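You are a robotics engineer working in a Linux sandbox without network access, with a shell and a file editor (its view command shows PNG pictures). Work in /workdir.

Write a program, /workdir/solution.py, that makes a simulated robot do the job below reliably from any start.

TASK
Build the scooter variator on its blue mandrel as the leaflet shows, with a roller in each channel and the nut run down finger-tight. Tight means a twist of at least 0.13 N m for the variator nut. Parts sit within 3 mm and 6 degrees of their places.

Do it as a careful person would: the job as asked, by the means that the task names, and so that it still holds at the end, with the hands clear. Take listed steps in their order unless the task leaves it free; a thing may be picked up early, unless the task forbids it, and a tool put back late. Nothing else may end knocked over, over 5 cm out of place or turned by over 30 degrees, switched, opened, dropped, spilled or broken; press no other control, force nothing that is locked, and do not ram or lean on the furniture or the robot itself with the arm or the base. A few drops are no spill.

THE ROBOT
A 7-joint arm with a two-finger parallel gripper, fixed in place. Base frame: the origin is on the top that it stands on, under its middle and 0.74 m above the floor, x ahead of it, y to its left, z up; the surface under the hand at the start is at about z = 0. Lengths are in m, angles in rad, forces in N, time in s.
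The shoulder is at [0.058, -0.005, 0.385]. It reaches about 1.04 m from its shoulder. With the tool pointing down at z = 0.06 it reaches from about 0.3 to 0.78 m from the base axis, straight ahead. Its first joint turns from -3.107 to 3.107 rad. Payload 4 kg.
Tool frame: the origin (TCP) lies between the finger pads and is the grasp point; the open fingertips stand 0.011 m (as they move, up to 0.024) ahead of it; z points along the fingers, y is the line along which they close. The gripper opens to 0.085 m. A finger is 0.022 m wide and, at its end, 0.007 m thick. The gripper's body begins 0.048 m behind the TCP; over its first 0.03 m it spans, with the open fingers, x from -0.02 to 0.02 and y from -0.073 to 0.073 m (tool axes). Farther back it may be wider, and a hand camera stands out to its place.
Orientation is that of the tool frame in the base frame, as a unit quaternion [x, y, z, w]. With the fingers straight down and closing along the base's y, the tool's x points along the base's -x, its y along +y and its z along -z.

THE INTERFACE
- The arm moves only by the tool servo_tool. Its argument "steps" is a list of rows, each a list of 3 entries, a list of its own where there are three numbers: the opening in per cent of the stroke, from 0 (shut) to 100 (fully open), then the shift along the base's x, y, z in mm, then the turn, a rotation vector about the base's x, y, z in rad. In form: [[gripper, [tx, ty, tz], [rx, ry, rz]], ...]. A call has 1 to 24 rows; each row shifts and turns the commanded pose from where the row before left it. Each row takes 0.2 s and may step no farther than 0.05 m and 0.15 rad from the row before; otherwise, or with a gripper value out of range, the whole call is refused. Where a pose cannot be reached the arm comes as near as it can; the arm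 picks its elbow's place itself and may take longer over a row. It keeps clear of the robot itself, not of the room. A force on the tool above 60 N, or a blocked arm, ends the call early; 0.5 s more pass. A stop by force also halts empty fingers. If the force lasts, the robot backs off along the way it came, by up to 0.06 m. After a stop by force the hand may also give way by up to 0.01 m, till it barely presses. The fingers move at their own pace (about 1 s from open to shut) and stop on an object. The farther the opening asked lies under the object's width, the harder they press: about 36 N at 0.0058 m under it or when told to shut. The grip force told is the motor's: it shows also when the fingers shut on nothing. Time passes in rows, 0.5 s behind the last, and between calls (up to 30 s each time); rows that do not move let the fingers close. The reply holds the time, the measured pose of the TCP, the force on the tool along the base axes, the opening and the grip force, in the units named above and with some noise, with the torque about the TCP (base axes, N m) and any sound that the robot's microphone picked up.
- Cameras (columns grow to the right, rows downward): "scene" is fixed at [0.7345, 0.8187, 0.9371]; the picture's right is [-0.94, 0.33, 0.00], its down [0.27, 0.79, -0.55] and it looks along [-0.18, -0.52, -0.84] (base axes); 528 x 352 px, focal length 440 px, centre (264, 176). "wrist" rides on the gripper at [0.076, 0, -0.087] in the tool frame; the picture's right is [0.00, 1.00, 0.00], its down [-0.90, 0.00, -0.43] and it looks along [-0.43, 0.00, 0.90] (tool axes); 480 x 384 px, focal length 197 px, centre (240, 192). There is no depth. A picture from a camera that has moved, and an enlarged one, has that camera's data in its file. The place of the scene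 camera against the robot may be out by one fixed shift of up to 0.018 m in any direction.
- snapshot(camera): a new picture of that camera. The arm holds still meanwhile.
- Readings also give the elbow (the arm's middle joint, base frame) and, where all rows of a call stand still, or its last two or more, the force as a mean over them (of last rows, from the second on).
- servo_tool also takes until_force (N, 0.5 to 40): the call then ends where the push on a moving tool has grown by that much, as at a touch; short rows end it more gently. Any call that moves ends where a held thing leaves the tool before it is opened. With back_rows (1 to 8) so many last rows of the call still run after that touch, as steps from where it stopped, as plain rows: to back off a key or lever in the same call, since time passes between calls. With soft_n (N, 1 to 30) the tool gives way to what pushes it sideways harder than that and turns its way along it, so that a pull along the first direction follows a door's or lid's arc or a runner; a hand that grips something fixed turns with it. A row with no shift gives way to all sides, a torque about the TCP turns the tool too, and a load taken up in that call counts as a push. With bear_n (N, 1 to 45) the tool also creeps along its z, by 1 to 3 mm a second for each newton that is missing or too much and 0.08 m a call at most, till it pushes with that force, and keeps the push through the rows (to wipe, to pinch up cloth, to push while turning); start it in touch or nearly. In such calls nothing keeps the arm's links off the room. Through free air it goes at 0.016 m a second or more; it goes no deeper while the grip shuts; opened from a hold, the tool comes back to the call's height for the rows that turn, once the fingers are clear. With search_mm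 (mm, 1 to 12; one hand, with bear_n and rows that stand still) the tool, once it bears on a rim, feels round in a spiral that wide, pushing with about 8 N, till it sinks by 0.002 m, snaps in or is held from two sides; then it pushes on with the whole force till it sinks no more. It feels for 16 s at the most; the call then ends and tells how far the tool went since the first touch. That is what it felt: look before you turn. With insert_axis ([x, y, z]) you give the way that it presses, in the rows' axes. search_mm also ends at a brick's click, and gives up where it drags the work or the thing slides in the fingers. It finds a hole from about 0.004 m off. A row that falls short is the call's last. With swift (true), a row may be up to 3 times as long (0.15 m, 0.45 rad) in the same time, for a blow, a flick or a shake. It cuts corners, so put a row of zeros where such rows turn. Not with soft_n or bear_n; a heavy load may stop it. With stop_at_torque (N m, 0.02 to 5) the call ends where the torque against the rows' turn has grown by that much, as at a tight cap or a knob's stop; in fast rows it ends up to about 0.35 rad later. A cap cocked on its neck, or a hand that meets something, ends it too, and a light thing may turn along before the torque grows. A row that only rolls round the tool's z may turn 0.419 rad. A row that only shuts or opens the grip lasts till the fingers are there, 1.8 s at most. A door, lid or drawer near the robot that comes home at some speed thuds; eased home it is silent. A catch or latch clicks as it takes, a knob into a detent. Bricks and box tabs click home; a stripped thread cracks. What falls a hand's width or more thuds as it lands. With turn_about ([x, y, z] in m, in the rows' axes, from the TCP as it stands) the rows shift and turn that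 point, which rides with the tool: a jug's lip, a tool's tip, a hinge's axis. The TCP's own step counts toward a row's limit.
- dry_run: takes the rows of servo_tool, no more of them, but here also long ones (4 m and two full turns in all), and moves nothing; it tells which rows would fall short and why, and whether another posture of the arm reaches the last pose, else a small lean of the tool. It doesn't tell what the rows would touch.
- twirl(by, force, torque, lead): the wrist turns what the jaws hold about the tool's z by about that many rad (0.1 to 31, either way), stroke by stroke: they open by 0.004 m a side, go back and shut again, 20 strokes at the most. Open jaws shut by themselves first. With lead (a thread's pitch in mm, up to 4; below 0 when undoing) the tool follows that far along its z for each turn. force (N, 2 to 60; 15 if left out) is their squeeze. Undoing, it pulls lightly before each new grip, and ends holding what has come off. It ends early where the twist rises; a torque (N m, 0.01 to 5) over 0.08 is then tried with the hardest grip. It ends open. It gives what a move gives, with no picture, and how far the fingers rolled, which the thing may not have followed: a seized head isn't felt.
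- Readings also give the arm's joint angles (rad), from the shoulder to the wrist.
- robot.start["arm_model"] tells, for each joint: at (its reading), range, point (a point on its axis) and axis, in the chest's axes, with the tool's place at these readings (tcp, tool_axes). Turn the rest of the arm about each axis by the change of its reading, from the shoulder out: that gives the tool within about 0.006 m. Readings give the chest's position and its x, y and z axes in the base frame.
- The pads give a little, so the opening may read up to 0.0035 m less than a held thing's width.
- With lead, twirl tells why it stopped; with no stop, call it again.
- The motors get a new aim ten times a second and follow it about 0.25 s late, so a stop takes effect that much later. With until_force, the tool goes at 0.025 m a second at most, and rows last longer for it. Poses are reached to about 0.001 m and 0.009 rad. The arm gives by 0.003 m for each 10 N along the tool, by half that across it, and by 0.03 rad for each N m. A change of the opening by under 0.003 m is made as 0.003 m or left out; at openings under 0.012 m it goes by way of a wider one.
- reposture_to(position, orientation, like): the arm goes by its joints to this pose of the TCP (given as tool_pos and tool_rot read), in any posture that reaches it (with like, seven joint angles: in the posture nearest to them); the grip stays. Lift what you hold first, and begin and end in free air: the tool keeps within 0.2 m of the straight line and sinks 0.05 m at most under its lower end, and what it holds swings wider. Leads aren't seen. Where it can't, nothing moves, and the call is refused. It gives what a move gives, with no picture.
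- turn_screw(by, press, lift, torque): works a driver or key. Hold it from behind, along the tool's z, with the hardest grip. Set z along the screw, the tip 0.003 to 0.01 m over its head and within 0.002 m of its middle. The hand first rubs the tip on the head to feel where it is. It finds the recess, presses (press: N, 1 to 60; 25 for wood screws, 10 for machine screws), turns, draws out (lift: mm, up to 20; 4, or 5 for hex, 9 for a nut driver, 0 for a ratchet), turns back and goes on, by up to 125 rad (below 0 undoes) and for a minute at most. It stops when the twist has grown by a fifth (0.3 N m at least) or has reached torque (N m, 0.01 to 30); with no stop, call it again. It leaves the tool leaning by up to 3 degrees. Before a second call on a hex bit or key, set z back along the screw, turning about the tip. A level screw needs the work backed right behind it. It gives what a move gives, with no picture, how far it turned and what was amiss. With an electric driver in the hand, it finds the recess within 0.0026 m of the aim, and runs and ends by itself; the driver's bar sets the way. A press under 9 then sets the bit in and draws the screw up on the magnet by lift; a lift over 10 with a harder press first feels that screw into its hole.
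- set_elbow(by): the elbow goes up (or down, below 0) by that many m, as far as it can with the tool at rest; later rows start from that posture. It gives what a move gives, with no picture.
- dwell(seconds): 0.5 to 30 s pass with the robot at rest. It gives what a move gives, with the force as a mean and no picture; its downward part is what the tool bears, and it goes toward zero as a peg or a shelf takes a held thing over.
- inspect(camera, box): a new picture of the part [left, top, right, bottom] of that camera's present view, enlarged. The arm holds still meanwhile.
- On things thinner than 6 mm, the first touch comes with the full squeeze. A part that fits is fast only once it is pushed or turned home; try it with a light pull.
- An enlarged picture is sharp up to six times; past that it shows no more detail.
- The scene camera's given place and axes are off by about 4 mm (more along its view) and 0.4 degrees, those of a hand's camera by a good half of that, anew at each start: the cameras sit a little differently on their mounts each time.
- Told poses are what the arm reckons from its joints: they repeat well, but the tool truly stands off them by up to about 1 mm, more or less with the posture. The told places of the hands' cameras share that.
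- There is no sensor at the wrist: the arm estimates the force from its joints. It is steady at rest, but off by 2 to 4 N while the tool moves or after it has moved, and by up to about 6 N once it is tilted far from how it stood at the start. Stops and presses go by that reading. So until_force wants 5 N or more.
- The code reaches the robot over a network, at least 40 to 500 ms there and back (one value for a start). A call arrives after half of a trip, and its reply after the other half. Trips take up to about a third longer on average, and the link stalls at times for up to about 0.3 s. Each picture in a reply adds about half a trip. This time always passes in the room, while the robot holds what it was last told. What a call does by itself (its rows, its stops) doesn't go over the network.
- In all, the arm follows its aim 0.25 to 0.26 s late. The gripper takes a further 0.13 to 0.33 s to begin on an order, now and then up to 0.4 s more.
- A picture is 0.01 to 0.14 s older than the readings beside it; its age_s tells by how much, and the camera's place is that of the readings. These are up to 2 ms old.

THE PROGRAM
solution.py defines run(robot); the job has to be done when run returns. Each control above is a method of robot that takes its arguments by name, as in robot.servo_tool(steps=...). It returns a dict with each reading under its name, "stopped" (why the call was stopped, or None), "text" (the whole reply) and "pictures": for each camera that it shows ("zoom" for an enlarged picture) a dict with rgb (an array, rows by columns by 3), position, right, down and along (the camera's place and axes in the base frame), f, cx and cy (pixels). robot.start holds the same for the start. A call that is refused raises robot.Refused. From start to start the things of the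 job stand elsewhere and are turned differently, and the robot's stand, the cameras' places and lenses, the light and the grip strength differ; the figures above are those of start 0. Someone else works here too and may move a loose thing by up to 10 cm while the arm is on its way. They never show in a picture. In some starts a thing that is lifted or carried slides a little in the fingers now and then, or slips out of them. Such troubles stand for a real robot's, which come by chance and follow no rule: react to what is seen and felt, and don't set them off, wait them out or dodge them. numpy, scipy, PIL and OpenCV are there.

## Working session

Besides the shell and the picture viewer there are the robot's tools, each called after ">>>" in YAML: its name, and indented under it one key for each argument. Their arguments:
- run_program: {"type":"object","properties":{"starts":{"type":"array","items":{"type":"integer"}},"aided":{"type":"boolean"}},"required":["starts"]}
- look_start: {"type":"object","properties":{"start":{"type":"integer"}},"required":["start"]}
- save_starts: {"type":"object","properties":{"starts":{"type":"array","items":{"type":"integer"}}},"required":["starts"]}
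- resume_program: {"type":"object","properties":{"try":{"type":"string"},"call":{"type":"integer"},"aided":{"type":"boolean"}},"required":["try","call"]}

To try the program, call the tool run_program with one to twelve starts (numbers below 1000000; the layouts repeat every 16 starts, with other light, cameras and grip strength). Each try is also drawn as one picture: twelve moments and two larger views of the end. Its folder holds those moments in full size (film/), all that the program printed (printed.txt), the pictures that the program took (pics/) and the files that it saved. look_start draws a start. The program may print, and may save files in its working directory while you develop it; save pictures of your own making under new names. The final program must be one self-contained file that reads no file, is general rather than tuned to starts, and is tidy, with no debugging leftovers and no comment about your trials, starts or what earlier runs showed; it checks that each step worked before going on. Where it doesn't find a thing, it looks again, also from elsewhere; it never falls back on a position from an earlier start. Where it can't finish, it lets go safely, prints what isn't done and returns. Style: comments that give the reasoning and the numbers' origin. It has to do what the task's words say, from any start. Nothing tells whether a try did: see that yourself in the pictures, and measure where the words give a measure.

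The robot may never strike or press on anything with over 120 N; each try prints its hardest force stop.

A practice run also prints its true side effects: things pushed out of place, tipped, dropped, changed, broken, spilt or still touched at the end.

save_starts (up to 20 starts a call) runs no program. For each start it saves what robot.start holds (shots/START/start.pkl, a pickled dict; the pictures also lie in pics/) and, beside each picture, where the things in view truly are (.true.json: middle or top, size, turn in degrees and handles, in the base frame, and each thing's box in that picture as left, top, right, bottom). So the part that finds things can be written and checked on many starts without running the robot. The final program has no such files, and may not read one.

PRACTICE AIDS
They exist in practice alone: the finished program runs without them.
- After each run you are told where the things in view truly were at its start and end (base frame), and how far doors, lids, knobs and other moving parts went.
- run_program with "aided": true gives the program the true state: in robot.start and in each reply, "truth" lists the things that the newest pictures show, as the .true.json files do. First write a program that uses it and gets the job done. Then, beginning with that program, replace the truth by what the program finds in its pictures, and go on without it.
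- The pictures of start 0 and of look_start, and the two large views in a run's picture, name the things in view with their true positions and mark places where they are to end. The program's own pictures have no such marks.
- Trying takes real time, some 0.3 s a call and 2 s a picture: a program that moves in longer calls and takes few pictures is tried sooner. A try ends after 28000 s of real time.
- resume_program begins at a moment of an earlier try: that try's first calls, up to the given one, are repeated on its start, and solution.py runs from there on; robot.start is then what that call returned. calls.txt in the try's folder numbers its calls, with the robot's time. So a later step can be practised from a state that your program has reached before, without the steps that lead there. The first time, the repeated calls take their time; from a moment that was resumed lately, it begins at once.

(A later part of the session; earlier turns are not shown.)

```bash
cd /workdir && sed -n 520,1000p solution.py
```

```text
# ---------------------------------------------------------------------------------------------

DIRECTIONS = 12     # edge directions are told apart in steps of 15 degrees


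def told_camera(raw):
    axes = np.column_stack([raw["right"], raw["down"], raw["along"]])
    return Pose(raw["position"], Rotation.from_matrix(axes).as_matrix())


class Picture:
    """A picture of the hand camera, with the hand's pose and opening at that moment."""

    def __init__(self, raw, tool, width, mount):
        self.rgb = raw["rgb"].astype(np.float32)
        self.told = told_camera(raw)
        self.camera = self.told @ mount
        self.f, self.centre = raw["f"], np.array([raw["cx"], raw["cy"]]) - 0.5
        self.size = np.array(self.rgb.shape[1::-1])
        self.tool, self.width = tool, width

    def project(self, points):
        local = self.camera.local(points)
        return self.centre + self.f * local[..., :2] / np.maximum(local[..., 2:], 1e-3)

    def ray(self, pixel):
        return unit(self.camera.R @ np.r_[(np.asarray(pixel) - self.centre) / self.f, 1.0])

    def on_plane(self, pixel, z):
        ray = self.ray(pixel)
        return self.camera.p + ray * (z - self.camera.p[2]) / min(ray[2], -0.05)

    def pixel_size(self, point):
        return self.camera.local(point)[2] / self.f

    def on_grid(self, image, origin, cell, cells, z):
        """An image of this picture's size, laid on a level grid at height z; 0 outside the view."""
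        lens = np.array([[self.f, 0, self.centre[0]], [0, self.f, self.centre[1]], [0, 0, 1]])
        corner = np.array([*origin, z]) - self.camera.p
        H = lens @ self.camera.R.T @ np.column_stack([[cell, 0, 0], [0, cell, 0], corner])
        laid = cv2.warpPerspective(image.astype(np.float32), H, (cells, cells),
                                   flags=cv2.INTER_LINEAR | cv2.WARP_INVERSE_MAP)
        index = np.arange(cells)
        laid[H[2, 0] * index + H[2, 1] * index[:, None] + H[2, 2] < 0.01] = 0    # behind the lens
        return laid

    def silhouette(self, bodies):
        """The pixels covered by these convex bodies, each given by points on it."""
        mask = np.zeros(self.rgb.shape[:2], np.uint8)
        for points in bodies:
            if self.camera.local(points)[:, 2].min() > 0.005:
                pixels = np.round(self.project(points)).astype(np.int32)
                cv2.fillConvexPoly(mask, cv2.convexHull(pixels), 1)
        return mask > 0

    def shows(self, points, border=4):
        """Which points lie in the frame and not behind the hand."""
        points = np.atleast_2d(points)
        pixels = self.project(points)
        seen = ((pixels > border) & (pixels < self.size - 1 - border)).all(-1)
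        start = self.tool.local(points)
        way = self.tool.local(self.camera.p) - start
        way[np.abs(way) < 1e-9] = 1e-9
        for low, high in hand_boxes(self.width)[:9]:
            a, b = (low - 0.0008 - start) / way, (high + 0.0008 - start) / way
            enter, leave = np.minimum(a, b).max(-1), np.maximum(a, b).min(-1)
            seen &= ~((enter < leave) & (leave > 0) & (enter < 1))
        return seen

    @cached_property
    def smooth(self):
        return cv2.GaussianBlur(self.rgb, (0, 0), 1.0)

    @cached_property
    def gradient(self):
        """Per pixel and colour, the change per pixel to the right and downward."""
        return np.dstack([cv2.Sobel(self.smooth, cv2.CV_32F, 1, 0) / 8,
                          cv2.Sobel(self.smooth, cv2.CV_32F, 0, 1) / 8])

    @cached_property
    def noise(self):
        """Most of any picture is flat, so the median gradient is its grain."""
        return max(float(np.median(np.linalg.norm(self.gradient, axis=2))), 0.4)

    @cached_property
    def edge_maps(self):
        """For each direction of the normal, how surely a pixel lies on such an edge (0 to 1)."""
        right, down = self.gradient[..., :3], self.gradient[..., 3:]
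        xx, yy, xy = (right * right).sum(2), (down * down).sum(2), (right * down).sum(2)
        strength, angle = np.sqrt(xx + yy), 0.5 * np.arctan2(2 * xy, xx - yy)
        rows, columns = np.indices(strength.shape, np.float32)
        ridge = np.ones(strength.shape, bool)
        for side in (-1, 1):
            ridge &= strength >= cv2.remap(strength, columns + side * np.cos(angle),
                                           rows + side * np.sin(angle), cv2.INTER_LINEAR)
        sure = ridge * np.clip((strength / self.noise - 2) / 2.5, 0, 1)
        return [(sure * (np.abs(wrap(angle - k * np.pi / DIRECTIONS, np.pi)) < 0.3))
                .astype(np.float32) for k in range(DIRECTIONS)]

    @cached_property
    def chroma(self):
        """log(red / green) and log(blue / green), which light and shade leave alone."""
        log = np.log(cv2.GaussianBlur(self.rgb, (0, 0), 0.8) + 4)
        return log[..., [0, 2]] - log[..., [1]]


def visible_edges(picture, part, pose, others=()):
    """The part's edge points that the picture can show, and their tangents, in the part's frame.
    others are (part, pose) pairs that may stand in the way."""
    eye = pose.local(picture.camera.p)
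    points, tangents = part.outline(eye)
    keep = picture.shows(pose.apply(points))
    points, tangents = points[keep], tangents[keep]
    toward = unit(eye - points)
    keep = np.abs((toward * tangents).sum(1)) < 0.97
    sight = points[:, None] + toward[:, None] * np.geomspace(0.0006, 0.15, 28)[:, None]
    keep &= part.distance(sight).min(1) > -0.0001
    for other, where in others:
        # Only lines of sight that pass through the ball round the other part are followed.
        inside = pose.inverse() @ where
        miss = np.linalg.norm(np.cross(inside.apply(other.middle) - points, toward), axis=1)
        near = keep & (miss < other.extent + 0.001)
        if near.any():
            sight = points[near, None] + toward[near, None] * np.arange(1, 140, 1.5)[:, None] * MM
            keep[near] = other.distance(inside.local(sight)).min(1) > 0.0002
    return points[keep], tangents[keep]


def edge_normals(picture, pose, points, tangents):
    pixels = picture.project(pose.apply(points))
    along = unit(picture.project(pose.apply(points + 1e-4 * tangents)) - pixels)
    return pixels, along[:, ::-1] * [-1, 1]


def match_edges(picture, pixels, normals, reach):
    """Along each normal, the offset of the likeliest edge within reach pixels, and its weight."""
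    steps = np.arange(-reach - 0.5, reach + 0.6, 0.5)
    at = (pixels[:, None] + steps[:, None] * normals[:, None]).astype(np.float32)
    right, down = (cv2.remap(np.ascontiguousarray(picture.gradient[..., k:k + 3]), at[..., 0],
                             at[..., 1], cv2.INTER_CUBIC) for k in (0, 3))
    nx, ny = normals[:, 0, None, None], normals[:, 1, None, None]
    across = np.linalg.norm(right * nx + down * ny, axis=2)
    along = np.linalg.norm(down * nx - right * ny, axis=2)[:, 1:-1]
    before, here, after = across[:, :-2], across[:, 1:-1], across[:, 2:]
    sure = np.clip((here / picture.noise - 1.8) / 2.5, 0, 1)
    sure *= (here >= before) & (here >= after) & (along < 0.6 * here)
    best = np.argmax(sure * here ** 0.3 * np.exp(-(steps[1:-1] / reach) ** 2), axis=1)
    index = np.arange(len(best)), best
    bend = np.minimum(before[index] - 2 * here[index] + after[index], -1e-6)
    peak = np.clip(0.5 * (before[index] - after[index]) / bend, -1, 1)
    return steps[1:-1][best] + 0.5 * peak, sure[index]


class Fit:
    """A part's pose with the share of its visible edges that were found, and their worth: the
    length of the edges found less 0.6 of those missed, to weigh rival poses and parts."""

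    def __init__(self, part, pose, share=0.0, worth=-np.inf):
        self.part, self.pose, self.share, self.worth = part, pose, share, worth

    @property
    def middle(self):
        return self.pose.apply(self.part.middle)


def refine(pictures, part, pose, spread, others=(), reaches=(6, 4, 3, 2, 2), prior=None):
    """Moves the pose till the part's edges lie on the pictures'. spread says how far it may
    leave prior (the starting pose if none): along x, y, z and about them."""
    prior = pose if prior is None else prior
    stiffness = 1 / np.array(spread, float)
    edges = [visible_edges(picture, part, pose, others) for picture in pictures]
    views = [(picture, *edge) for picture, edge in zip(pictures, edges) if len(edge[0]) > 10]
    if not views:
        return Fit(part, pose)
    for reach in reaches:
        middle = pose.apply(part.middle)
        rows = [np.diag(stiffness)]
        wanted = [stiffness * np.r_[prior.apply(part.middle) - middle,
                                    Rotation.from_matrix(prior.R @ pose.R.T).as_rotvec()]]
        terms = []
        for picture, points, tangents in views:
            pixels, normals = edge_normals(picture, pose, points, tangents)
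            offsets, sure = match_edges(picture, pixels, normals, reach)
            world = pose.apply(points)
            local = picture.camera.local(world)
            slope = np.column_stack([normals, -(normals * local[:, :2]).sum(1) / local[:, 2]])
            slope = slope @ picture.camera.R.T * picture.f / local[:, 2:]
            # Neighbouring edge points err alike, so a picture counts as 60 points of 0.5 pixels.
            terms.append((np.hstack([slope, np.cross(world - middle, slope)]), offsets,
                          sure * 60 / max(len(sure), 60) / 0.5 ** 2))
        slope, offsets, weights = (np.concatenate(column) for column in zip(*terms))
        step = np.zeros(6)
        for _ in range(4):
            root = np.sqrt(weights / (1 + ((offsets - slope @ step) / (0.3 * reach)) ** 2))
            step = np.linalg.lstsq(np.vstack([*rows, slope * root[:, None]]),
                                   np.concatenate([*wanted, offsets * root]), rcond=None)[0]
        pose = pose.turned(step[3:], middle).shifted(step[:3])
    found = total = 0.0
    for picture, points, tangents in views:
        offsets, sure = match_edges(picture, *edge_normals(picture, pose, points, tangents), 3)
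        found += (sure * np.exp(-(offsets / 1.8) ** 4)).sum()
        total += len(sure)
    return Fit(part, pose, found / total, (found - 0.6 * (total - found)) * part.spacing)


def search(picture, part, guesses, reach, others=(), keep=3, within=True):
    """Slides each guessed pose over the picture by up to reach (m), level with the bench.
    Returns the few poses whose edges match best. within masks the pixels that count."""
    middle = guesses[0].apply(part.middle)
    size = picture.pixel_size(middle)
    shrink = max(int(round(0.0005 / size)), 1)       # cells of about half a millimetre
    span = int(reach / size / shrink) + 1
    maps = []
    for edges in picture.edge_maps:
        cells = cv2.dilate(edges * within, np.ones((shrink + 1,) * 2))[::shrink, ::shrink]
        maps.append(np.pad(cv2.GaussianBlur(cells, (0, 0), 0.7), span))
    windows = np.lib.stride_tricks.sliding_window_view(np.array(maps), (2 * span + 1,) * 2, (1, 2))
    results = []
    for guess in guesses:
        points, tangents = visible_edges(picture, part, guess, others)
        if len(points) < 10:
            continue
        pixels, normals = edge_normals(picture, guess, points, tangents)
        bins = np.round(np.arctan2(normals[:, 1], normals[:, 0]) / np.pi * DIRECTIONS).astype(int)
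        column, row = np.minimum(np.round(pixels / shrink).astype(int),
                                 np.array(windows.shape[2:0:-1]) - 1).T
        score = windows[bins % DIRECTIONS, row, column].sum(0) - 0.25 * len(points)
        centre = guess.apply(part.middle)
        for _ in range(2):
            v, u = np.unravel_index(np.argmax(score), score.shape)
            pixel = picture.project(centre) + (np.array([u, v]) - span) * shrink
            shift = picture.on_plane(pixel, centre[2]) - centre
            results.append((score[v, u], guess.shifted(shift)))
            score[max(v - 3, 0):v + 4, max(u - 3, 0):u + 4] = -np.inf
    return [pose for _, pose in sorted(results, key=lambda result: -result[0])[:keep]]


def spun(part, pose, period=None):
    """The pose turned about the vertical in steps that move the part's rim by about 1.5 mm."""
    period = part.period if period is None else period
    count = max(int(period * part.radius / 0.0015), 1)
    return [pose.turned(UP * period * k / count, pose.apply(part.middle)) for k in range(count)]


def best_fit(fits):
    return max(fits, key=lambda fit: fit.worth, default=None)


def calibrate(pictures, fits):
    """Finds how the camera truly sits on the hand from views of the mandrel from all round.
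    fits are its poses in the single pictures. Returns the mount and the mandrel's pose."""
    matches = []
    for picture, fit in zip(pictures, fits):
        points, tangents = visible_edges(picture, MANDREL, fit.pose)
        # The plate's rounded edges shift with the view; screws, shoulder and shaft don't.
        sharp = points[:, 2] > 0.0095
        pixels, normals = edge_normals(picture, fit.pose, points[sharp], tangents[sharp])
        offsets, sure = match_edges(picture, pixels, normals, 2.5)
        good = sure > 0.5
        matches.append((points[sharp][good], (pixels + offsets[:, None] * normals)[good],
                        normals[good]))

    def unpack(x):
        return Pose(x[:3] * MM, turn(x[3:6] * MM)), upright(x[6:9] * MM, x[9] * MM)

    def residuals(x):
        mount, mandrel = unpack(x)
        errors = [x[:3] / 3, x[3:6] / 4]      # the data sheet's few mm and mrad
        for picture, (points, pixels, normals) in zip(pictures, matches):
            picture.camera = picture.told @ mount
            errors.append(((picture.project(mandrel.apply(points)) - pixels) * normals).sum(1))
        return np.concatenate(errors)

    start = np.r_[np.zeros(6), fits[0].pose.p / MM, fits[0].pose.yaw / MM]
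    solution = least_squares(residuals, start, loss="soft_l1").x
    residuals(solution)
    return unpack(solution)


class Eye:
    """The hand camera. told is its place on the hand as the readings give it; mount leads from
    there to where it truly sits."""

    def __init__(self, arm):
        self.arm, self.raw = arm, arm.reading["pictures"]["wrist"]
        self.mount, self.told, self.places = Pose(np.zeros(3)), None, []
        self.note_place(self.raw)

    def note_place(self, raw):
        """The readings of tool and camera scatter against each other by 0.3 mm, which is all the
        play that a bore has. So the camera's place is the median over all pictures."""
        place = self.arm.tool.inverse() @ told_camera(raw)
        self.places.append([place.p, Rotation.from_matrix(place.R).as_rotvec()])
        position, rotvec = np.median(self.places, 0)
        self.told = Pose(position, turn(rotvec))

    def take(self, box):
        raw = self.arm.call("inspect", camera="wrist", box=box)["pictures"]["zoom"]
        self.note_place(raw)
        return Picture(raw, told_camera(raw) @ self.told.inverse(), self.arm.width, self.mount)

    def wide(self):
        """The part of the view that the open fingers leave free."""
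        return self.take([105, 0, 375, 216])

    def close(self, point, radius):
        """An enlarged picture of what lies within radius of the point."""
        local = (self.arm.tool @ self.told @ self.mount).local(point)
        centre = np.array([self.raw["cx"], self.raw["cy"]])
        # Boxes keep the frame's 5 : 4; one of 80 x 64 pixels is the sharpest there is.
        half = np.clip(np.ceil(self.raw["f"] * radius / local[2] / 4), 8, 48) * np.array([5, 4])
        pixel = np.round(centre + self.raw["f"] * local[:2] / local[2])
        pixel = np.clip(pixel, half, np.array(self.raw["rgb"].shape[1::-1]) - half)
        return self.take([int(side) for side in (*(pixel - half), *(pixel + half))])


# ---------------------------------------------------------------------------------------------
# The bench: what lies where, and where there is room for the hand
# ---------------------------------------------------------------------------------------------

# How a part looks from above: the radius of the largest circle in its patch of colour (mm), its
# chroma less the bench's, its log lightness less the bench's, and the patch's height (mm).
LOOKS = {DOG: (21.6, -0.20, 0.26, -0.21, 8), FINNED: (58.1, -0.21, 0.24, 0.40, 10),
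         SHIM: (14.7, 0.12, -0.28, 0.27, 15), BOSS: (13.2, -0.19, 0.20, 0.25, 25),
         SLIDING: (60.2, -0.20, 0.24, 0.07, 23), ROLLER: (10.5, -0.05, -0.55, 0.34, 11),
         RAMP: (41.0, -0.05, -0.32, 0.31, 5), GUIDE: (7.5, 0.50, 0.16, 0.13, 11),
         COLLAR: (12.6, -0.55, 0.54, 0.08, 10), WASHER: (14.6, -0.21, 0.20, 0.55, 15),
         NUT: (11.7, -0.04, -0.31, 0.07, 8)}
HUES = {SHIM: "yellow", ROLLER: "yellow", RAMP: "yellow", NUT: "yellow", GUIDE: "red",
        COLLAR: "blue"}                  # all others are grey
WALL = 0.34                              # the leaflets' stands are about 0.3 m high


def misfit(part, features):
    """How unlike the part a patch is, in squared spreads."""
    expected = np.array(LOOKS[part][:4])
    return float((((features - expected) / [1.2 + 0.05 * expected[0], 0.09, 0.1, 0.2]) ** 2).sum())


def drum(centre, radius, height):
    """Points round an upright cylinder that stands on the bench."""
    return np.array([[*(centre + radius * heading(k * np.pi / 8))[:2], z]
                     for k in range(16) for z in (0, height)])


class Sighting:
    """A patch of colour on the bench that may be a part, averaged over the pictures of it."""

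    def __init__(self, p, features, weight):
        self.p, self.features, self.weight = p, features, weight
        self.alone = 1.0        # the share of bare bench round it
        self.setbacks = 0

    @property
    def kind(self):
        return min(LOOKS, key=lambda part: misfit(part, self.features))

    @property
    def height(self):
        return self.kind.height + (0.014 if self.kind in (SHIM, WASHER) else 0.005)

    @property
    def tiers(self):
        """Radii and heights of upright cylinders that cover it, with a few mm to spare."""
        if self.kind is RAMP:        # rim, dome and hub
            return (RAMP.radius, 0.005), (0.036, 0.009), (0.018, self.height)
        return [(self.kind.radius + 0.002 * (self.kind is ROLLER), self.height)]

    def overlaps(self, fit):
        """Whether this is the fitted part itself, as seen where it lies or before it was moved."""
        smaller = min(self.kind.radius, fit.part.radius)
        return flat_distance(self.p, fit.middle) < fit.part.radius + max(smaller - 0.012, 0.004)

    def merge(self, other):
        self.weight += other.weight
        self.alone = max(self.alone, other.alone)
        share = other.weight / self.weight
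        self.p = self.p + share * (other.p - self.p)
        self.features = self.features + share * (other.features - self.features)


class Bench:
    """Sightings of loose things, and a height map of everything else."""

    ORIGIN, CELL, CELLS = np.array([-0.7, -0.8]), 0.004, 480
    LEVELS = np.r_[0, 0.0065, 0.017, np.arange(0.03, 0.155, 0.015), 0.2, 0.25, 0.3, WALL]

    def __init__(self):
        self.sightings = []
        self.chroma = self.heights = self.gaps = None

    def learn_colour(self, pictures):
        """Whatever the light's colour, the brown top is the warmest of the large surfaces: walls,
        floor and leaflets are grey. Every hue is judged against it."""
        chroma = np.vstack([picture.chroma[::4, ::4].reshape(-1, 2) for picture in pictures])
        edges = np.arange(-1.5, 1.5, 0.02)
        counts = ndimage.gaussian_filter(np.histogram2d(*chroma.T, bins=edges)[0], 1.5)
        peaks = (counts == ndimage.maximum_filter(counts, 5)) & (counts > 0.25 * counts.max())
        self.chroma = max(edges[np.argwhere(peaks)] + 0.01, key=lambda peak: peak[0] - peak[1])
        for _ in range(2):
            self.chroma = np.median(chroma[np.linalg.norm(chroma - self.chroma, axis=1) < 0.08], 0)

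    def bare(self, picture, coolest, also=False):
        """The pixels that show the bench, with its shadows and wooden racks. coolest bounds the
        shift toward grey: sheen and shadows reach 0.14, the wall in shade begins at 0.08."""
        red, blue = np.moveaxis(cv2.GaussianBlur(picture.chroma, (0, 0), 0.8) - self.chroma, 2, 0)
        brown = (np.hypot(red, blue) < 0.17) & (blue - red < coolest * 1.41)
        labels = ndimage.label(brown | also)[0]
        # Small brown patches are drawings on the leaflets.
        return (labels > 0) & (np.bincount(labels.ravel())[labels] > 3000)

    def wood(self, picture):
        """The pixels that show a rack: nearly of the bench's hue, but by a fifth or more paler or
        yellower than what lies round them. The median spans three widths of a rack."""
        colour, green = picture.chroma - self.chroma, picture.smooth[..., 1].astype(np.uint8)
        paler = np.log((green + 4.0) / (cv2.medianBlur(green, 91) + 4.0))
        wood = (paler - colour[..., 1] > 0.17) & (np.linalg.norm(colour, axis=2) < 0.25)
        return ndimage.binary_closing(wood, iterations=3)

    @staticmethod
    def hues(colour):
        """Masks of the parts' colours, from the chroma less the bench's."""
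        red, blue = colour[..., 0], colour[..., 1]
        cool = (blue - red) / 1.41
        return {"blue": (cool > 0.5) & (blue > 0.25), "red": (red > 0.25) & (blue > -0.1),
                "yellow": (blue < -0.19) & (red > -0.3),
                "grey": (cool > 0.13) & (cool < 0.5) & (blue > 0.45 * cool)}

    def hue_mask(self, picture, part):
        return self.hues(picture.chroma - self.chroma)[HUES.get(part, "grey")]

    def hue_share(self, picture, fit, others):
        """How much of the fitted part's outline is filled with the part's hue."""
        edges = visible_edges(picture, fit.part, fit.pose, others)[0]
        if len(edges) < 10:
            return 0.0
        return self.hue_mask(picture, fit.part)[picture.silhouette([fit.pose.apply(edges)])].mean()

    def sight(self, picture, known=()):
        """Brings the sightings up to date. known are bodies that aren't loose parts."""
        cell, cells, z = 0.0015, 600, 0.012
        origin = picture.camera.p[:2] - cell * cells / 2
        hand = [picture.tool.apply(box_corners(*box)) for box in hand_boxes(picture.width)[:8]]
        layers = np.dstack([picture.chroma - self.chroma, np.log(picture.smooth.mean(2) + 4),
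                            ~picture.silhouette([*hand, *known]), picture.smooth.max(2) > 245,
                            self.bare(picture, 0.12)])
        grid = picture.on_grid(layers, origin, cell, cells, z)
        framed, shown, glare = grid[..., 2] > 1.4, grid[..., 3] > 0.99, grid[..., 4] > 0.5
        bare, hues = grid[..., 5] > 0.5, self.hues(grid)
        rows, columns = np.indices(bare.shape)

        def surroundings(centre, radius):
            u, v = np.round(centre).astype(int)
            reach = int(1.4 * radius + 12)
            window = np.s_[max(v - reach, 0):max(v + reach, 0), max(u - reach, 0):max(u + reach, 0)]
            return window, np.hypot(columns[window] - u, rows[window] - v)

        for old in self.sightings[:]:
            radius = old.features[0] * MM / cell
            at = picture.on_plane(picture.project(old.p), z)[:2]
            window, distance = surroundings((at - origin) / cell, radius)
            inside = distance < radius
            if inside.sum() > 2.5 * radius ** 2:
                # Glare can bleach metal to the bench's hue, but leaves it the lighter.
                light = grid[window][..., 2]
                empty = (bare & shown)[window] & (light < np.median(light) + 0.25)
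                if empty[inside].mean() > 0.85:
                    self.sightings.remove(old)
        taken = []
        for mask in hues.values():
            for centre, radius in inscribed_circles(mask & shown, cell):
                window, distance = surroundings(centre, radius)
                inside = (distance < radius - 0.5) & mask[window]
                # The ramp plate's rim lies 13 mm outside the circle between its notches.
                large = radius * cell > 0.03
                rim = radius + (9 if large and mask is hues["yellow"] else 1)
                ring = (np.abs(distance - rim - 5) < 2) & shown[window]
                bench, other = ring & bare[window], ring & (mask | hues["grey"])[window]
                # A part has bare bench round it, unlike a leaflet's corner or its drawings.
                if (inside.sum() < 5 or not framed[window][distance < radius + 2].all()
                        or bench.sum() < max(0.35 * ring.sum(), 20, (2 - large) * other.sum())
```

```bash
cd /workdir && sed -n 1000,1420p solution.py
```

```text
                        or bench.sum() < max(0.35 * ring.sum(), 20, (2 - large) * other.sum())
                        or any(np.linalg.norm(centre - c) < r + 0.5 * radius for c, r in taken)):
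                    continue
                features = np.r_[radius * cell / MM, np.median(grid[window][inside][:, :3], 0)]
                features[3] -= np.median(grid[window][bench][:, 2])
                new = Sighting(np.r_[origin + centre * cell, z], features, 0.0)
                if misfit(new.kind, features) < 16:
                    taken.append((centre, radius))
                    new.p = picture.on_plane(picture.project(new.p), LOOKS[new.kind][4] * MM)
                    way = picture.camera.p - new.p
                    # Near and steep views without glare count most.
                    new.weight = (way[2] / (way @ way)) ** 4 * (1.1 - glare[window][inside].mean())
                    new.alone = bench.sum() / ring.sum()
                    self.add(new)

    def add(self, new):
        for old in self.sightings:
            if (flat_distance(old.p, new.p) < 0.008 + 0.4 * new.features[0] * MM
                    and np.linalg.norm(old.features[1:3] - new.features[1:3]) < 0.3):
                return old.merge(new)
        self.sightings.append(new)

    def expect(self, part, point, weight):
        """Notes a part that is thought to lie there, though no picture has shown it yet."""
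        self.add(Sighting(point, np.array(LOOKS[part][:4]), weight))

    def forget(self, point, radius):
        self.sightings = [old for old in self.sightings if flat_distance(old.p, point) > radius]

    def near(self, point, radius):
        """The sightings within radius of the point, nearest first."""
        return sorted((s for s in self.sightings if flat_distance(s.p, point) < radius),
                      key=lambda s: flat_distance(s.p, point))

    def candidates(self, part, near):
        """The sightings that may be this part, likeliest first. near is where it is expected."""
        def doubt(sighting):
            own = misfit(part, sighting.features)
            return (2 * own - misfit(sighting.kind, sighting.features) + 10 * (1 - sighting.alone)
                    + 2 * sighting.setbacks + (flat_distance(sighting.p, near) / 0.2) ** 2)

        return sorted((s for s in self.sightings if misfit(part, s.features) < 16), key=doubt)

    def chart(self, pictures, known):
        """Wherever a picture shows bare bench, the line of sight is free. So each cell is as high
        as the lowest level that such a line crosses, and a cell that none crosses is a wall."""
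        grid = self.ORIGIN, self.CELL, self.CELLS
        heights = np.full((self.CELLS, self.CELLS, 2), WALL)
        votes = np.zeros((3, self.CELLS, self.CELLS))
        loose = [drum(s.p, s.kind.radius + 0.005, s.height) for s in self.sightings
                 if s.alone > 0.85]
        for picture in pictures:
            accounted = picture.silhouette([*known, *loose])
            free = [ndimage.binary_erosion(self.bare(picture, coolest, accounted), border_value=1)
                    for coolest in (0.07, 0.14)]
            for level in self.LEVELS[self.LEVELS < 0.16]:
                crossed = picture.on_grid(np.dstack(free), *grid, level) > 0.9
                heights[crossed] = np.minimum(heights[crossed], level)
            # Racks pass for bare bench, and what lies on them can be seen past. So a cell is also
            # raised where most of the pictures that cover it show such a thing.
            masks = np.ones_like(accounted), self.wood(picture) & ~accounted, ~free[1]
            for vote, mask, level in zip(votes, masks, (0.01, 0.005, 0.014)):
                vote += picture.on_grid(mask, *grid, level)
        # Shadows are as cool as the wall in shade, but they only make low bumps on the map.
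        strict, lenient = np.moveaxis(heights, 2, 0)
        labels = ndimage.label(strict > 0.01)[0]
        heights = np.where(np.isin(labels, labels[strict > 0.07]), strict, lenient)
        for vote, height in zip(votes[1:], self.LEVELS[1:]):
            heights = np.maximum(heights, height * (vote > 0.6 * votes[0] + 0.1))
        self.set_heights(heights)

    def set_heights(self, heights):
        # Most walls are leaflets, which lean back by 20 degrees, or just the bench's edge.
        leaning = np.maximum(self.spacing(heights > 0.02) / np.tan(20 * DEG), 0.017)
        self.heights = heights
        self.gaps = [np.array([self.spacing(chart <= level) for level in self.LEVELS])
                     for chart in (heights, np.minimum(heights, leaning))]

    def distances(self, point):
        """For each cell, its distance from the point."""
        rows, columns = np.indices(self.heights.shape) * self.CELL
        x, y = point[:2] - self.ORIGIN
        return np.hypot(columns - x, rows - y)

    def claim(self, fit):
        """Takes a part off the map, where it stands if it was overlooked in the first sweep."""
        outside = self.distances(fit.middle) - fit.part.radius
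        whole = fit.share > 0.8 or fit.part.radius < 0.03     # a disc may lie half under a leaflet
        if whole and (self.heights[outside < 0] > 0.01).mean() > 0.5:
            self.set_heights(self.heights * (outside > 0.008))

    def note_rack(self, point):
        """Puts a piece of a rack on the map, where it is missing if it passed for bare bench."""
        rack = self.LEVELS[1] * (self.distances(point) < 0.022)      # racks are 40 mm wide at most
        self.set_heights(np.maximum(self.heights, rack))

    def spacing(self, mask):
        """For each cell, the distance to the nearest one outside the mask."""
        steps = cv2.distanceTransform(mask.astype(np.uint8), cv2.DIST_L2, 5)
        return np.clip((steps - 0.5) * self.CELL, 0, 1)

    def gap(self, points, leaning=False):
        """The least level distance from the points to anything on the map."""
        column, row = np.clip(np.round((points[:, :2] - self.ORIGIN) / self.CELL).astype(int),
                              0, self.CELLS - 1).T
        level = np.maximum(np.searchsorted(self.LEVELS, points[:, 2]) - 1, 0)
        return float(self.gaps[leaning][level, row, column].min())


def inscribed_circles(mask, cell):
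    """Centres and radii (in cells) of the locally largest circles in the mask, largest first.
    They tell touching things apart. Bores, up to 800 mm^2, are filled in first."""
    holes = ndimage.label(~mask)[0]
    filled = mask | (np.bincount(holes.ravel())[holes] * cell ** 2 < 8e-4)
    depth = cv2.distanceTransform(filled.astype(np.uint8), cv2.DIST_L2, 5)
    smooth = cv2.GaussianBlur(depth, (0, 0), 1.5)
    peaks = (smooth >= cv2.dilate(smooth, np.ones((5, 5)))) & (depth * cell > 0.005)
    peaks &= depth * cell < 0.07
    return [(np.array([u, v]), float(depth[v, u]))
            for v, u in sorted(np.argwhere(peaks), key=lambda at: -smooth[tuple(at)])]


# ---------------------------------------------------------------------------------------------
# How the parts lie and how they are held
# ---------------------------------------------------------------------------------------------

ON_SIDE = turn([0, np.pi / 2, 0])
UPSIDE_DOWN = turn([np.pi, 0, 0])
REST_HEIGHT = 0.014

# How high over a part's underside the fingers end, best first (mm): as deep as the part and its
# seat allow, so that it can slide a little and still be held. The large parts are wider than
# the jaws and are held by their hubs; shim and washer stand out over their rails.
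FINGER_FLOORS = {DOG: (1, 4), FINNED: (21.2,), SHIM: (-6.5, -3), BOSS: (12,), SLIDING: (22.4,),
                 ROLLER: (1.5, 5), RAMP: (7.5,), GUIDE: (9,), COLLAR: (2, 5), WASHER: (-6.5, -3),
                 NUT: (4,)}
GRIP_WIDTHS = {DOG: 45.4, FINNED: 30.2, SHIM: 30.2, BOSS: 24, SLIDING: 36.2, ROLLER: 20,
               RAMP: 30.2, GUIDE: 18, COLLAR: 26, WASHER: 28.2, NUT: 22}


def stances(part):
    """The ways in which the part can lie, the usual one first."""
    on_flange = turn([0, 103 * DEG, 0])
    # A guide also rests on the edges of its head and foot together, with the head raised.
    tipped = [turn(np.multiply(axis, DEG)) for axis in ([0, -66, 0], [60, 0, 0], [-60, 0, 0])]
    attitudes = {ROLLER: [ON_SIDE, np.eye(3)], BOSS: [np.eye(3), ON_SIDE],
                 COLLAR: [np.eye(3), ON_SIDE],
                 NUT: [np.eye(3), UPSIDE_DOWN, on_flange, on_flange @ turn(30 * DEG * UP)],
                 GUIDE: [np.eye(3), UPSIDE_DOWN, ON_SIDE, ON_SIDE.T, turn([np.pi / 2, 0, 0]),
                         turn([-np.pi / 2, 0, 0]), *tipped]}
    poses = [part.stance(R) for R in attitudes.get(part, [np.eye(3)])]
    return [upright(REST_HEIGHT * UP), *poses] if part in (SHIM, WASHER) else poses


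def lying_ways(part, stance):
    """The stance turned every way that makes a difference."""
    return spun(part, stance, None if abs(stance.R[2, 2]) > 0.7 else part.period or np.pi)


def righted(part, pose):
    """Rings and the dog are the same either way up: the description whose z points upward."""
    if part in (DOG, SHIM, BOSS, COLLAR, WASHER, ROLLER) and pose.R[2, 2] < 0:
        return pose @ Pose(2 * part.middle, UPSIDE_DOWN)
    return pose


def quarter_turns(part, pose):
    """How many quarter turns the part lacks to lie as it is built in."""
    turns = int(round(righted(part, pose).lean / (np.pi / 2)))
    return 1 - turns if part is ROLLER else turns


def slant_of(part, pose):
    """The turn by which a part that lies face up is out of level, if by over 3 degrees."""
    pose = righted(part, pose)
    return np.cross(UP, pose.R[:, 2]) * (3 * DEG < pose.lean < 45 * DEG)


def closing_lines(part, pose):
    """The level directions along which the jaws can close on the part, each with its width."""
    width = 2 * part.radius if part is NUT and pose.lean > 1 else GRIP_WIDTHS[part] * MM
    if part is GUIDE:
        lines = [(pose.R[:, 1], width), (pose.R[:, 0], 0.014)]
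    elif abs(pose.R[2, 2]) > 0.7:
        step = part.period if part in (DOG, NUT) else 15 * DEG
        lines = [(heading(pose.yaw + angle), width) for angle in np.arange(0, np.pi - 0.01, step)]
    else:
        lines = [(np.cross(UP, pose.R[:, 2]), width)]
        lines += [(pose.R[:, 2], part.height)] if part is ROLLER else []
    return [(bearing(line), width) for line, width in lines if abs(line[2]) < 0.5]


def fingertips_at(point, yaw, tilt, width):
    """The tool pose that has the middle of the fingertips at the point."""
    R = tool_axes(yaw, tilt)
    return Pose(point - tip_z(width) * R[:, 2], R)


def pinch(fit, yaw, tilt, width, floor, reach=np.inf, rise=0.0013):
    """The tool pose whose pads end at height floor and cover the part's middle. Tilted pads touch
    it where their edge has risen by rise; their other corner goes at most reach beyond it."""
    sine, cosine = abs(np.sin(tilt)), np.cos(tilt)
    inset = min(PAD_HALF_WIDTH * cosine, rise * cosine / max(sine, 1e-6))
    ahead = min(2 * PAD_HALF_WIDTH * cosine - inset, reach) - PAD_HALF_WIDTH * cosine
    tips = fit.middle + np.sign(tilt) * ahead * heading(yaw)
    return fingertips_at(np.array([*tips[:2], floor + PAD_HALF_WIDTH * sine]), yaw, tilt, width)


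class Grip:
    """A way to take a part: the tool's pose, the part's width there, and the turn about the
    closing line that is to follow before it is set down again (None if it is built in as held).
    A part that is taken askew turns between the jaws, down to its least width. The tips advance
    as they close, so pressing on by 0.7 mm lets them just brush what lies below."""

    def __init__(self, tool, width, cost, turn_over=None, least=None, press=0.0007):
        self.tool, self.width, self.cost, self.turn_over = tool, width, cost, turn_over
        self.least, self.press = least or width, press
        self.opening, self.way_out = width + 0.012, None


def grips(fit):
    """All grips on the part where it lies, with a cost for being less sure than the best."""
    part, slant = fit.part, slant_of(fit.part, fit.pose)
    pose = righted(part, fit.pose).turned(-slant, fit.middle)
    outline = pose.apply(part.corners)
    bottom, lacking = outline[:, 2].min(), quarter_turns(part, pose)
    tilts, lines = np.arange(-40, 61, 5) * DEG, closing_lines(part, pose)
    quarter = np.pi / 2 if part is ROLLER else min(pose.lean, np.pi / 2)
    for (line, width), side, tilt in itertools.product(lines, (1, -1), tilts):
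        yaw = line + side * np.pi / 2
        proper = np.isclose(width, part.height if part is ROLLER else GRIP_WIDTHS[part] * MM)
        if lacking == 0 and proper and part is ROLLER:
            # Its middle lies on the tool's axis, so that any tilt will do for the channel.
            for cost, depth in ((0, 0.004), (0.4, 0.0015), (3, -0.002)):
                tips = fit.middle + depth * tool_axes(yaw, tilt)[:, 2]
                yield Grip(fingertips_at(tips, yaw, tilt, width), width, cost)
        elif lacking == 0 and proper:
            for cost, floor in enumerate(FINGER_FLOORS[part]):
                tool = pinch(fit, yaw, tilt, width, max(bottom, 0) + floor * MM)
                yield Grip(tool.turned(slant, fit.middle), width, 0.4 * cost)
            if part in (SHIM, WASHER):
                # Off its rails, upright pads mostly ride over so thin a ring; their corners bite.
                tool = pinch(fit, yaw, tilt, width, max(bottom, 0) + 0.0006, rise=0.0003)
                cost = np.interp(abs(tilt) / DEG, [0, 25, 30], [12, 6, 1])
                yield Grip(tool.turned(slant, fit.middle), width, cost, press=0.0022)
        elif lacking and not -29 * DEG < tilt < 44 * DEG:
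            # A quarter turn later the camera has to be clear of the bench, too.
            # The side that the fingers point to comes to lie below.
            ahead = np.sign(tilt) * heading(yaw)
            turned = pose.turned(np.cross(UP, ahead) * quarter, fit.middle)
            if quarter_turns(part, turned) < lacking:
                reach = ((outline - fit.middle) @ ahead).max() - 0.002
                tool = pinch(fit, yaw, tilt, width, bottom + 0.002, reach)
                yield Grip(tool, width, 0.0, -np.sign(tilt) * quarter)
    if part not in (ROLLER, GUIDE, NUT, COLLAR, BOSS, DOG):
        return
    # Out of a tight spot, a small part can be taken in any way and set down where there is room.
    least, height = min(width for _, width in lines), np.ptp(outline[:, 2])
    floors, reaches, top = [0.001, 0.004, height / 2 - 0.002], (0.011, 0.006), height / 2
    if part is GUIDE or abs(pose.R[2, 2]) > 0.7:     # the pads would ride over a round top
        floors, top = [*floors, height - 0.0045], height - 0.004
    for yaw in lines[0][0] + np.arange(0, 360, 15) * DEG:
        width = np.ptp(outline @ heading(yaw + np.pi / 2))
        askew = min(abs(wrap(yaw + np.pi / 2 - line, np.pi)) for line, _ in lines)
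        for tilt, floor, (cost, reach) in itertools.product(tilts, floors, enumerate(reaches)):
            # At the part's middle, the edge of a tilted pad is higher than at its corner.
            edge = floor + max(2 * PAD_HALF_WIDTH * np.cos(tilt) - reach, 0) * abs(np.tan(tilt))
            cost += askew + 100 * floor + max(edge - top, 0) / MM
            yield Grip(pinch(fit, yaw, tilt, width, bottom + floor, reach), width, cost, 0.0, least)


# ---------------------------------------------------------------------------------------------
# Getting about, looking, taking and putting down
# ---------------------------------------------------------------------------------------------

TRAVEL_HEIGHTS = (0.23, 0.31, 0.4)   # of the TCP: over the shaft, or if need be over a leaflet
CARRY = 0.062            # under a carried part; the tallest loose one is 42 mm high
CARRY_STEP = 0.012       # per row, or 0.06 m/s
STACK = 0.061            # the radius of the built variator, with 3 mm to spare
BY_STACK = 0.12          # from the shaft; what is lost nearer than this may land on the stack
HOVER = 0.045            # the last look at a part is taken from so far over the grip
TOUCH = 7.0              # N; the force estimate wanders by up to 4 N in a move
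DETOUR = 4.0             # the cost of setting a part down and taking it anew
SURE = 0.5               # the share of its edges that a part has to show
ON_BENCH = (0.01, 0.01, 0.0004, 0.004, 0.004, 0.3)      # spreads of a fit: x, y, z and turns
ASLANT = (0.01, 0.01, 0.001, 0.1, 0.1, 0.3)
ANYHOW = (0.01, 0.01, 0.01, 0.3, 0.3, 0.3)
IN_HAND = (0.003, 0.003, 0.002, 0.05, 0.05, 0.05)


class Hand:
    """The arm and its camera, with what is known of the bench."""

    def __init__(self, robot):
        self.arm = Arm(robot)
        self.eye, self.bench = Eye(self.arm), Bench()
        self.mandrel = None
        self.built = []          # (part, pose) of all that sits on the mandrel
        self.held = None         # a Fit in the tool frame
        self.grip = None
        self.balked = []         # tool poses of grips that came to nothing
        self.rests = {}          # for shim and washer: their place on the rails, and the rails
        self.left_at = None      # where the part that is wanted was last let go of or lost
        self.perched = []        # where that part has been seen on top of something

    def pose_of(self, part):
        return next((pose for other, pose in self.built if other is part), None)

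    def stack_top(self):
        return max((pose.p[2] + part.height for part, pose in self.built), default=0.024)

    def on_stack(self, point):
        return flat_distance(point, self.mandrel.p) < STACK and point[2] > 0.034

    def left_by_stack(self):
        return self.left_at is not None and flat_distance(self.left_at, self.mandrel.p) < BY_STACK

    def outward(self, point):
        """The level direction from the shaft to a point at or under the rim of what is built
        on it; None for any other point."""
        near = self.pose_of(FINNED) and flat_distance(point, self.mandrel.p) < STACK + 0.025
        if near and not self.on_stack(point):
            return heading(bearing(point - self.mandrel.p))
        return None

    def fixed(self):
        return [(MANDREL, self.mandrel), *self.built] if self.mandrel else []

    def bodies(self):
        """The mandrel and what is built on it, as convex bodies with 3 mm to spare."""
        if not self.mandrel:
            return []
        plate = self.mandrel.apply(box_corners((-0.064, -0.047, 0), (0.064, 0.047, 0.012)))
        stack = [pose.apply(drum(np.zeros(3), part.radius + 0.003, part.height))
                 for part, pose in self.built]
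        return [plate, drum(self.mandrel.p, 0.011, 0.15), *stack]

    def obstacles(self, spare=None, under=False):
        """What the hand has to clear on its way down to the bench, but for the part spared.
        under leaves free the room below the stack, for a hand that comes from the side."""
        if spare and self.on_stack(spare.middle):
            return self.fixed()
        things = [(MANDREL, self.mandrel)] if self.mandrel else []
        things += [(cylinder(part.radius, pose.p[2] + part.height, pose.p[2] if under else -0.1),
                    upright(pose.p * LEVEL))
                   for part, pose in self.built if part not in (ROLLER, GUIDE)]
        for sighting in self.bench.sightings:
            if not (spare and sighting.overlaps(spare)):
                things += [(cylinder(*tier), upright(sighting.p * LEVEL))
                           for tier in sighting.tiers]
        return things

    def crowding(self, tool, width, things):
        """0 where the hand has ample room, more where it has less, infinite where it touches."""
        points = tool.apply(hand_points(width))
        if points[:, 2].min() < 0 or self.arm.posture(tool) is None:
            return np.inf
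        gap, cost = 1.0, 0.0
        if self.bench.gaps:
            gap = self.bench.gap(points) - 0.002
            if gap <= 0:
                gap, cost = self.bench.gap(points, leaning=True) - 0.002, 3.0
        for part, pose in things:
            near = points[points[:, 2] < pose.p[2] + part.height + 0.012]
            if gap > 0 and len(near) and flat_distance(tool.p, pose.p) < 0.4:
                gap = min(gap, part.distance(pose.local(near)).min() - 0.0005)
        return cost + 2 * max(1 - gap / 0.012, 0) ** 2 if gap > 0 else np.inf

    def awkwardness(self, tool):
        """A small cost for postures far from the plain one."""
        yaw, tilt = tool_angles(tool.R)
        return 0.3 * (wrap(yaw - self.arm.polar(tool.p)[1]) / np.pi) ** 2

    def within_reach(self, tool):
        above = self.arm.overhead(tool, TRAVEL_HEIGHTS[0])
        return bool(above) and self.arm.posture(tool) is not None and self.arm.reaches(tool)

    def bulk(self):
        """Points on the hand and on what it holds, in the tool frame."""
        load = [self.held.pose.apply(self.held.part.corners)] if self.held else []
        return np.vstack([hand_points(self.arm.width), *load])

    def passes(self, tool, margin=0.015):
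        """Whether the hand and what it holds are over the loose parts and clear of all else."""
        points = tool.apply(self.bulk())
        low = points[points[:, 2] < MANDREL.height + margin]
        return (points[:, 2].min() > CARRY - 0.012
                and (not self.bench.gaps or self.bench.gap(points, leaning=True) > 0.01)
                and all((part.distance(pose.local(low)) > margin).all()
                        for part, pose in self.fixed()))

    def can_swing(self, tool):
        joints = self.arm.posture(tool)
        return joints is not None and all(map(self.passes, self.arm.way_to(joints)))

    def creep(self, goal):
        """Goes level and slowly toward the goal while the way is free. Returns whether it was."""
        stops, way = [self.arm.aim], (goal.p - self.arm.aim.p) * LEVEL
        count, last = int(np.linalg.norm(way) / CARRY_STEP) + 1, self.arm.posture(self.arm.aim)
        for _ in range(count):
            tool = stops[-1].shifted(way / count)
            joints = self.arm.posture(tool)
            # Joints that would have to jump are near the wrist's singular pose.
            if (last is None or joints is None or np.abs(joints - last).max() > 0.15
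                    or not self.passes(tool, 0.008)):
                del stops[max(len(stops) - 3, 1):]       # leaves room to turn the hand
                break
            stops, last = [*stops, tool], joints
        if flat_distance(stops[0].p, stops[-1].p) > 0.001:
            self.go(stops[-1], step=CARRY_STEP)
        return len(stops) > count

    def carry(self, goal):
        """Takes the held part toward the goal low and slowly, so that it won't fall hard or roll
        far if it slips, and climbs only as it must: over the stack, or over the shaft. Returns
        whether it has come over the goal."""
        under = -min((self.bulk() @ pose.R[2]).min() for pose in (self.arm.aim, goal))
        over_stack = max(self.stack_top() + 0.012, goal.p[2] - under)
        turned = False
        for level in (CARRY, CARRY, over_stack, MANDREL.height + 0.016):
            if self.arm.aim.p[2] > level + under + 0.05:
```

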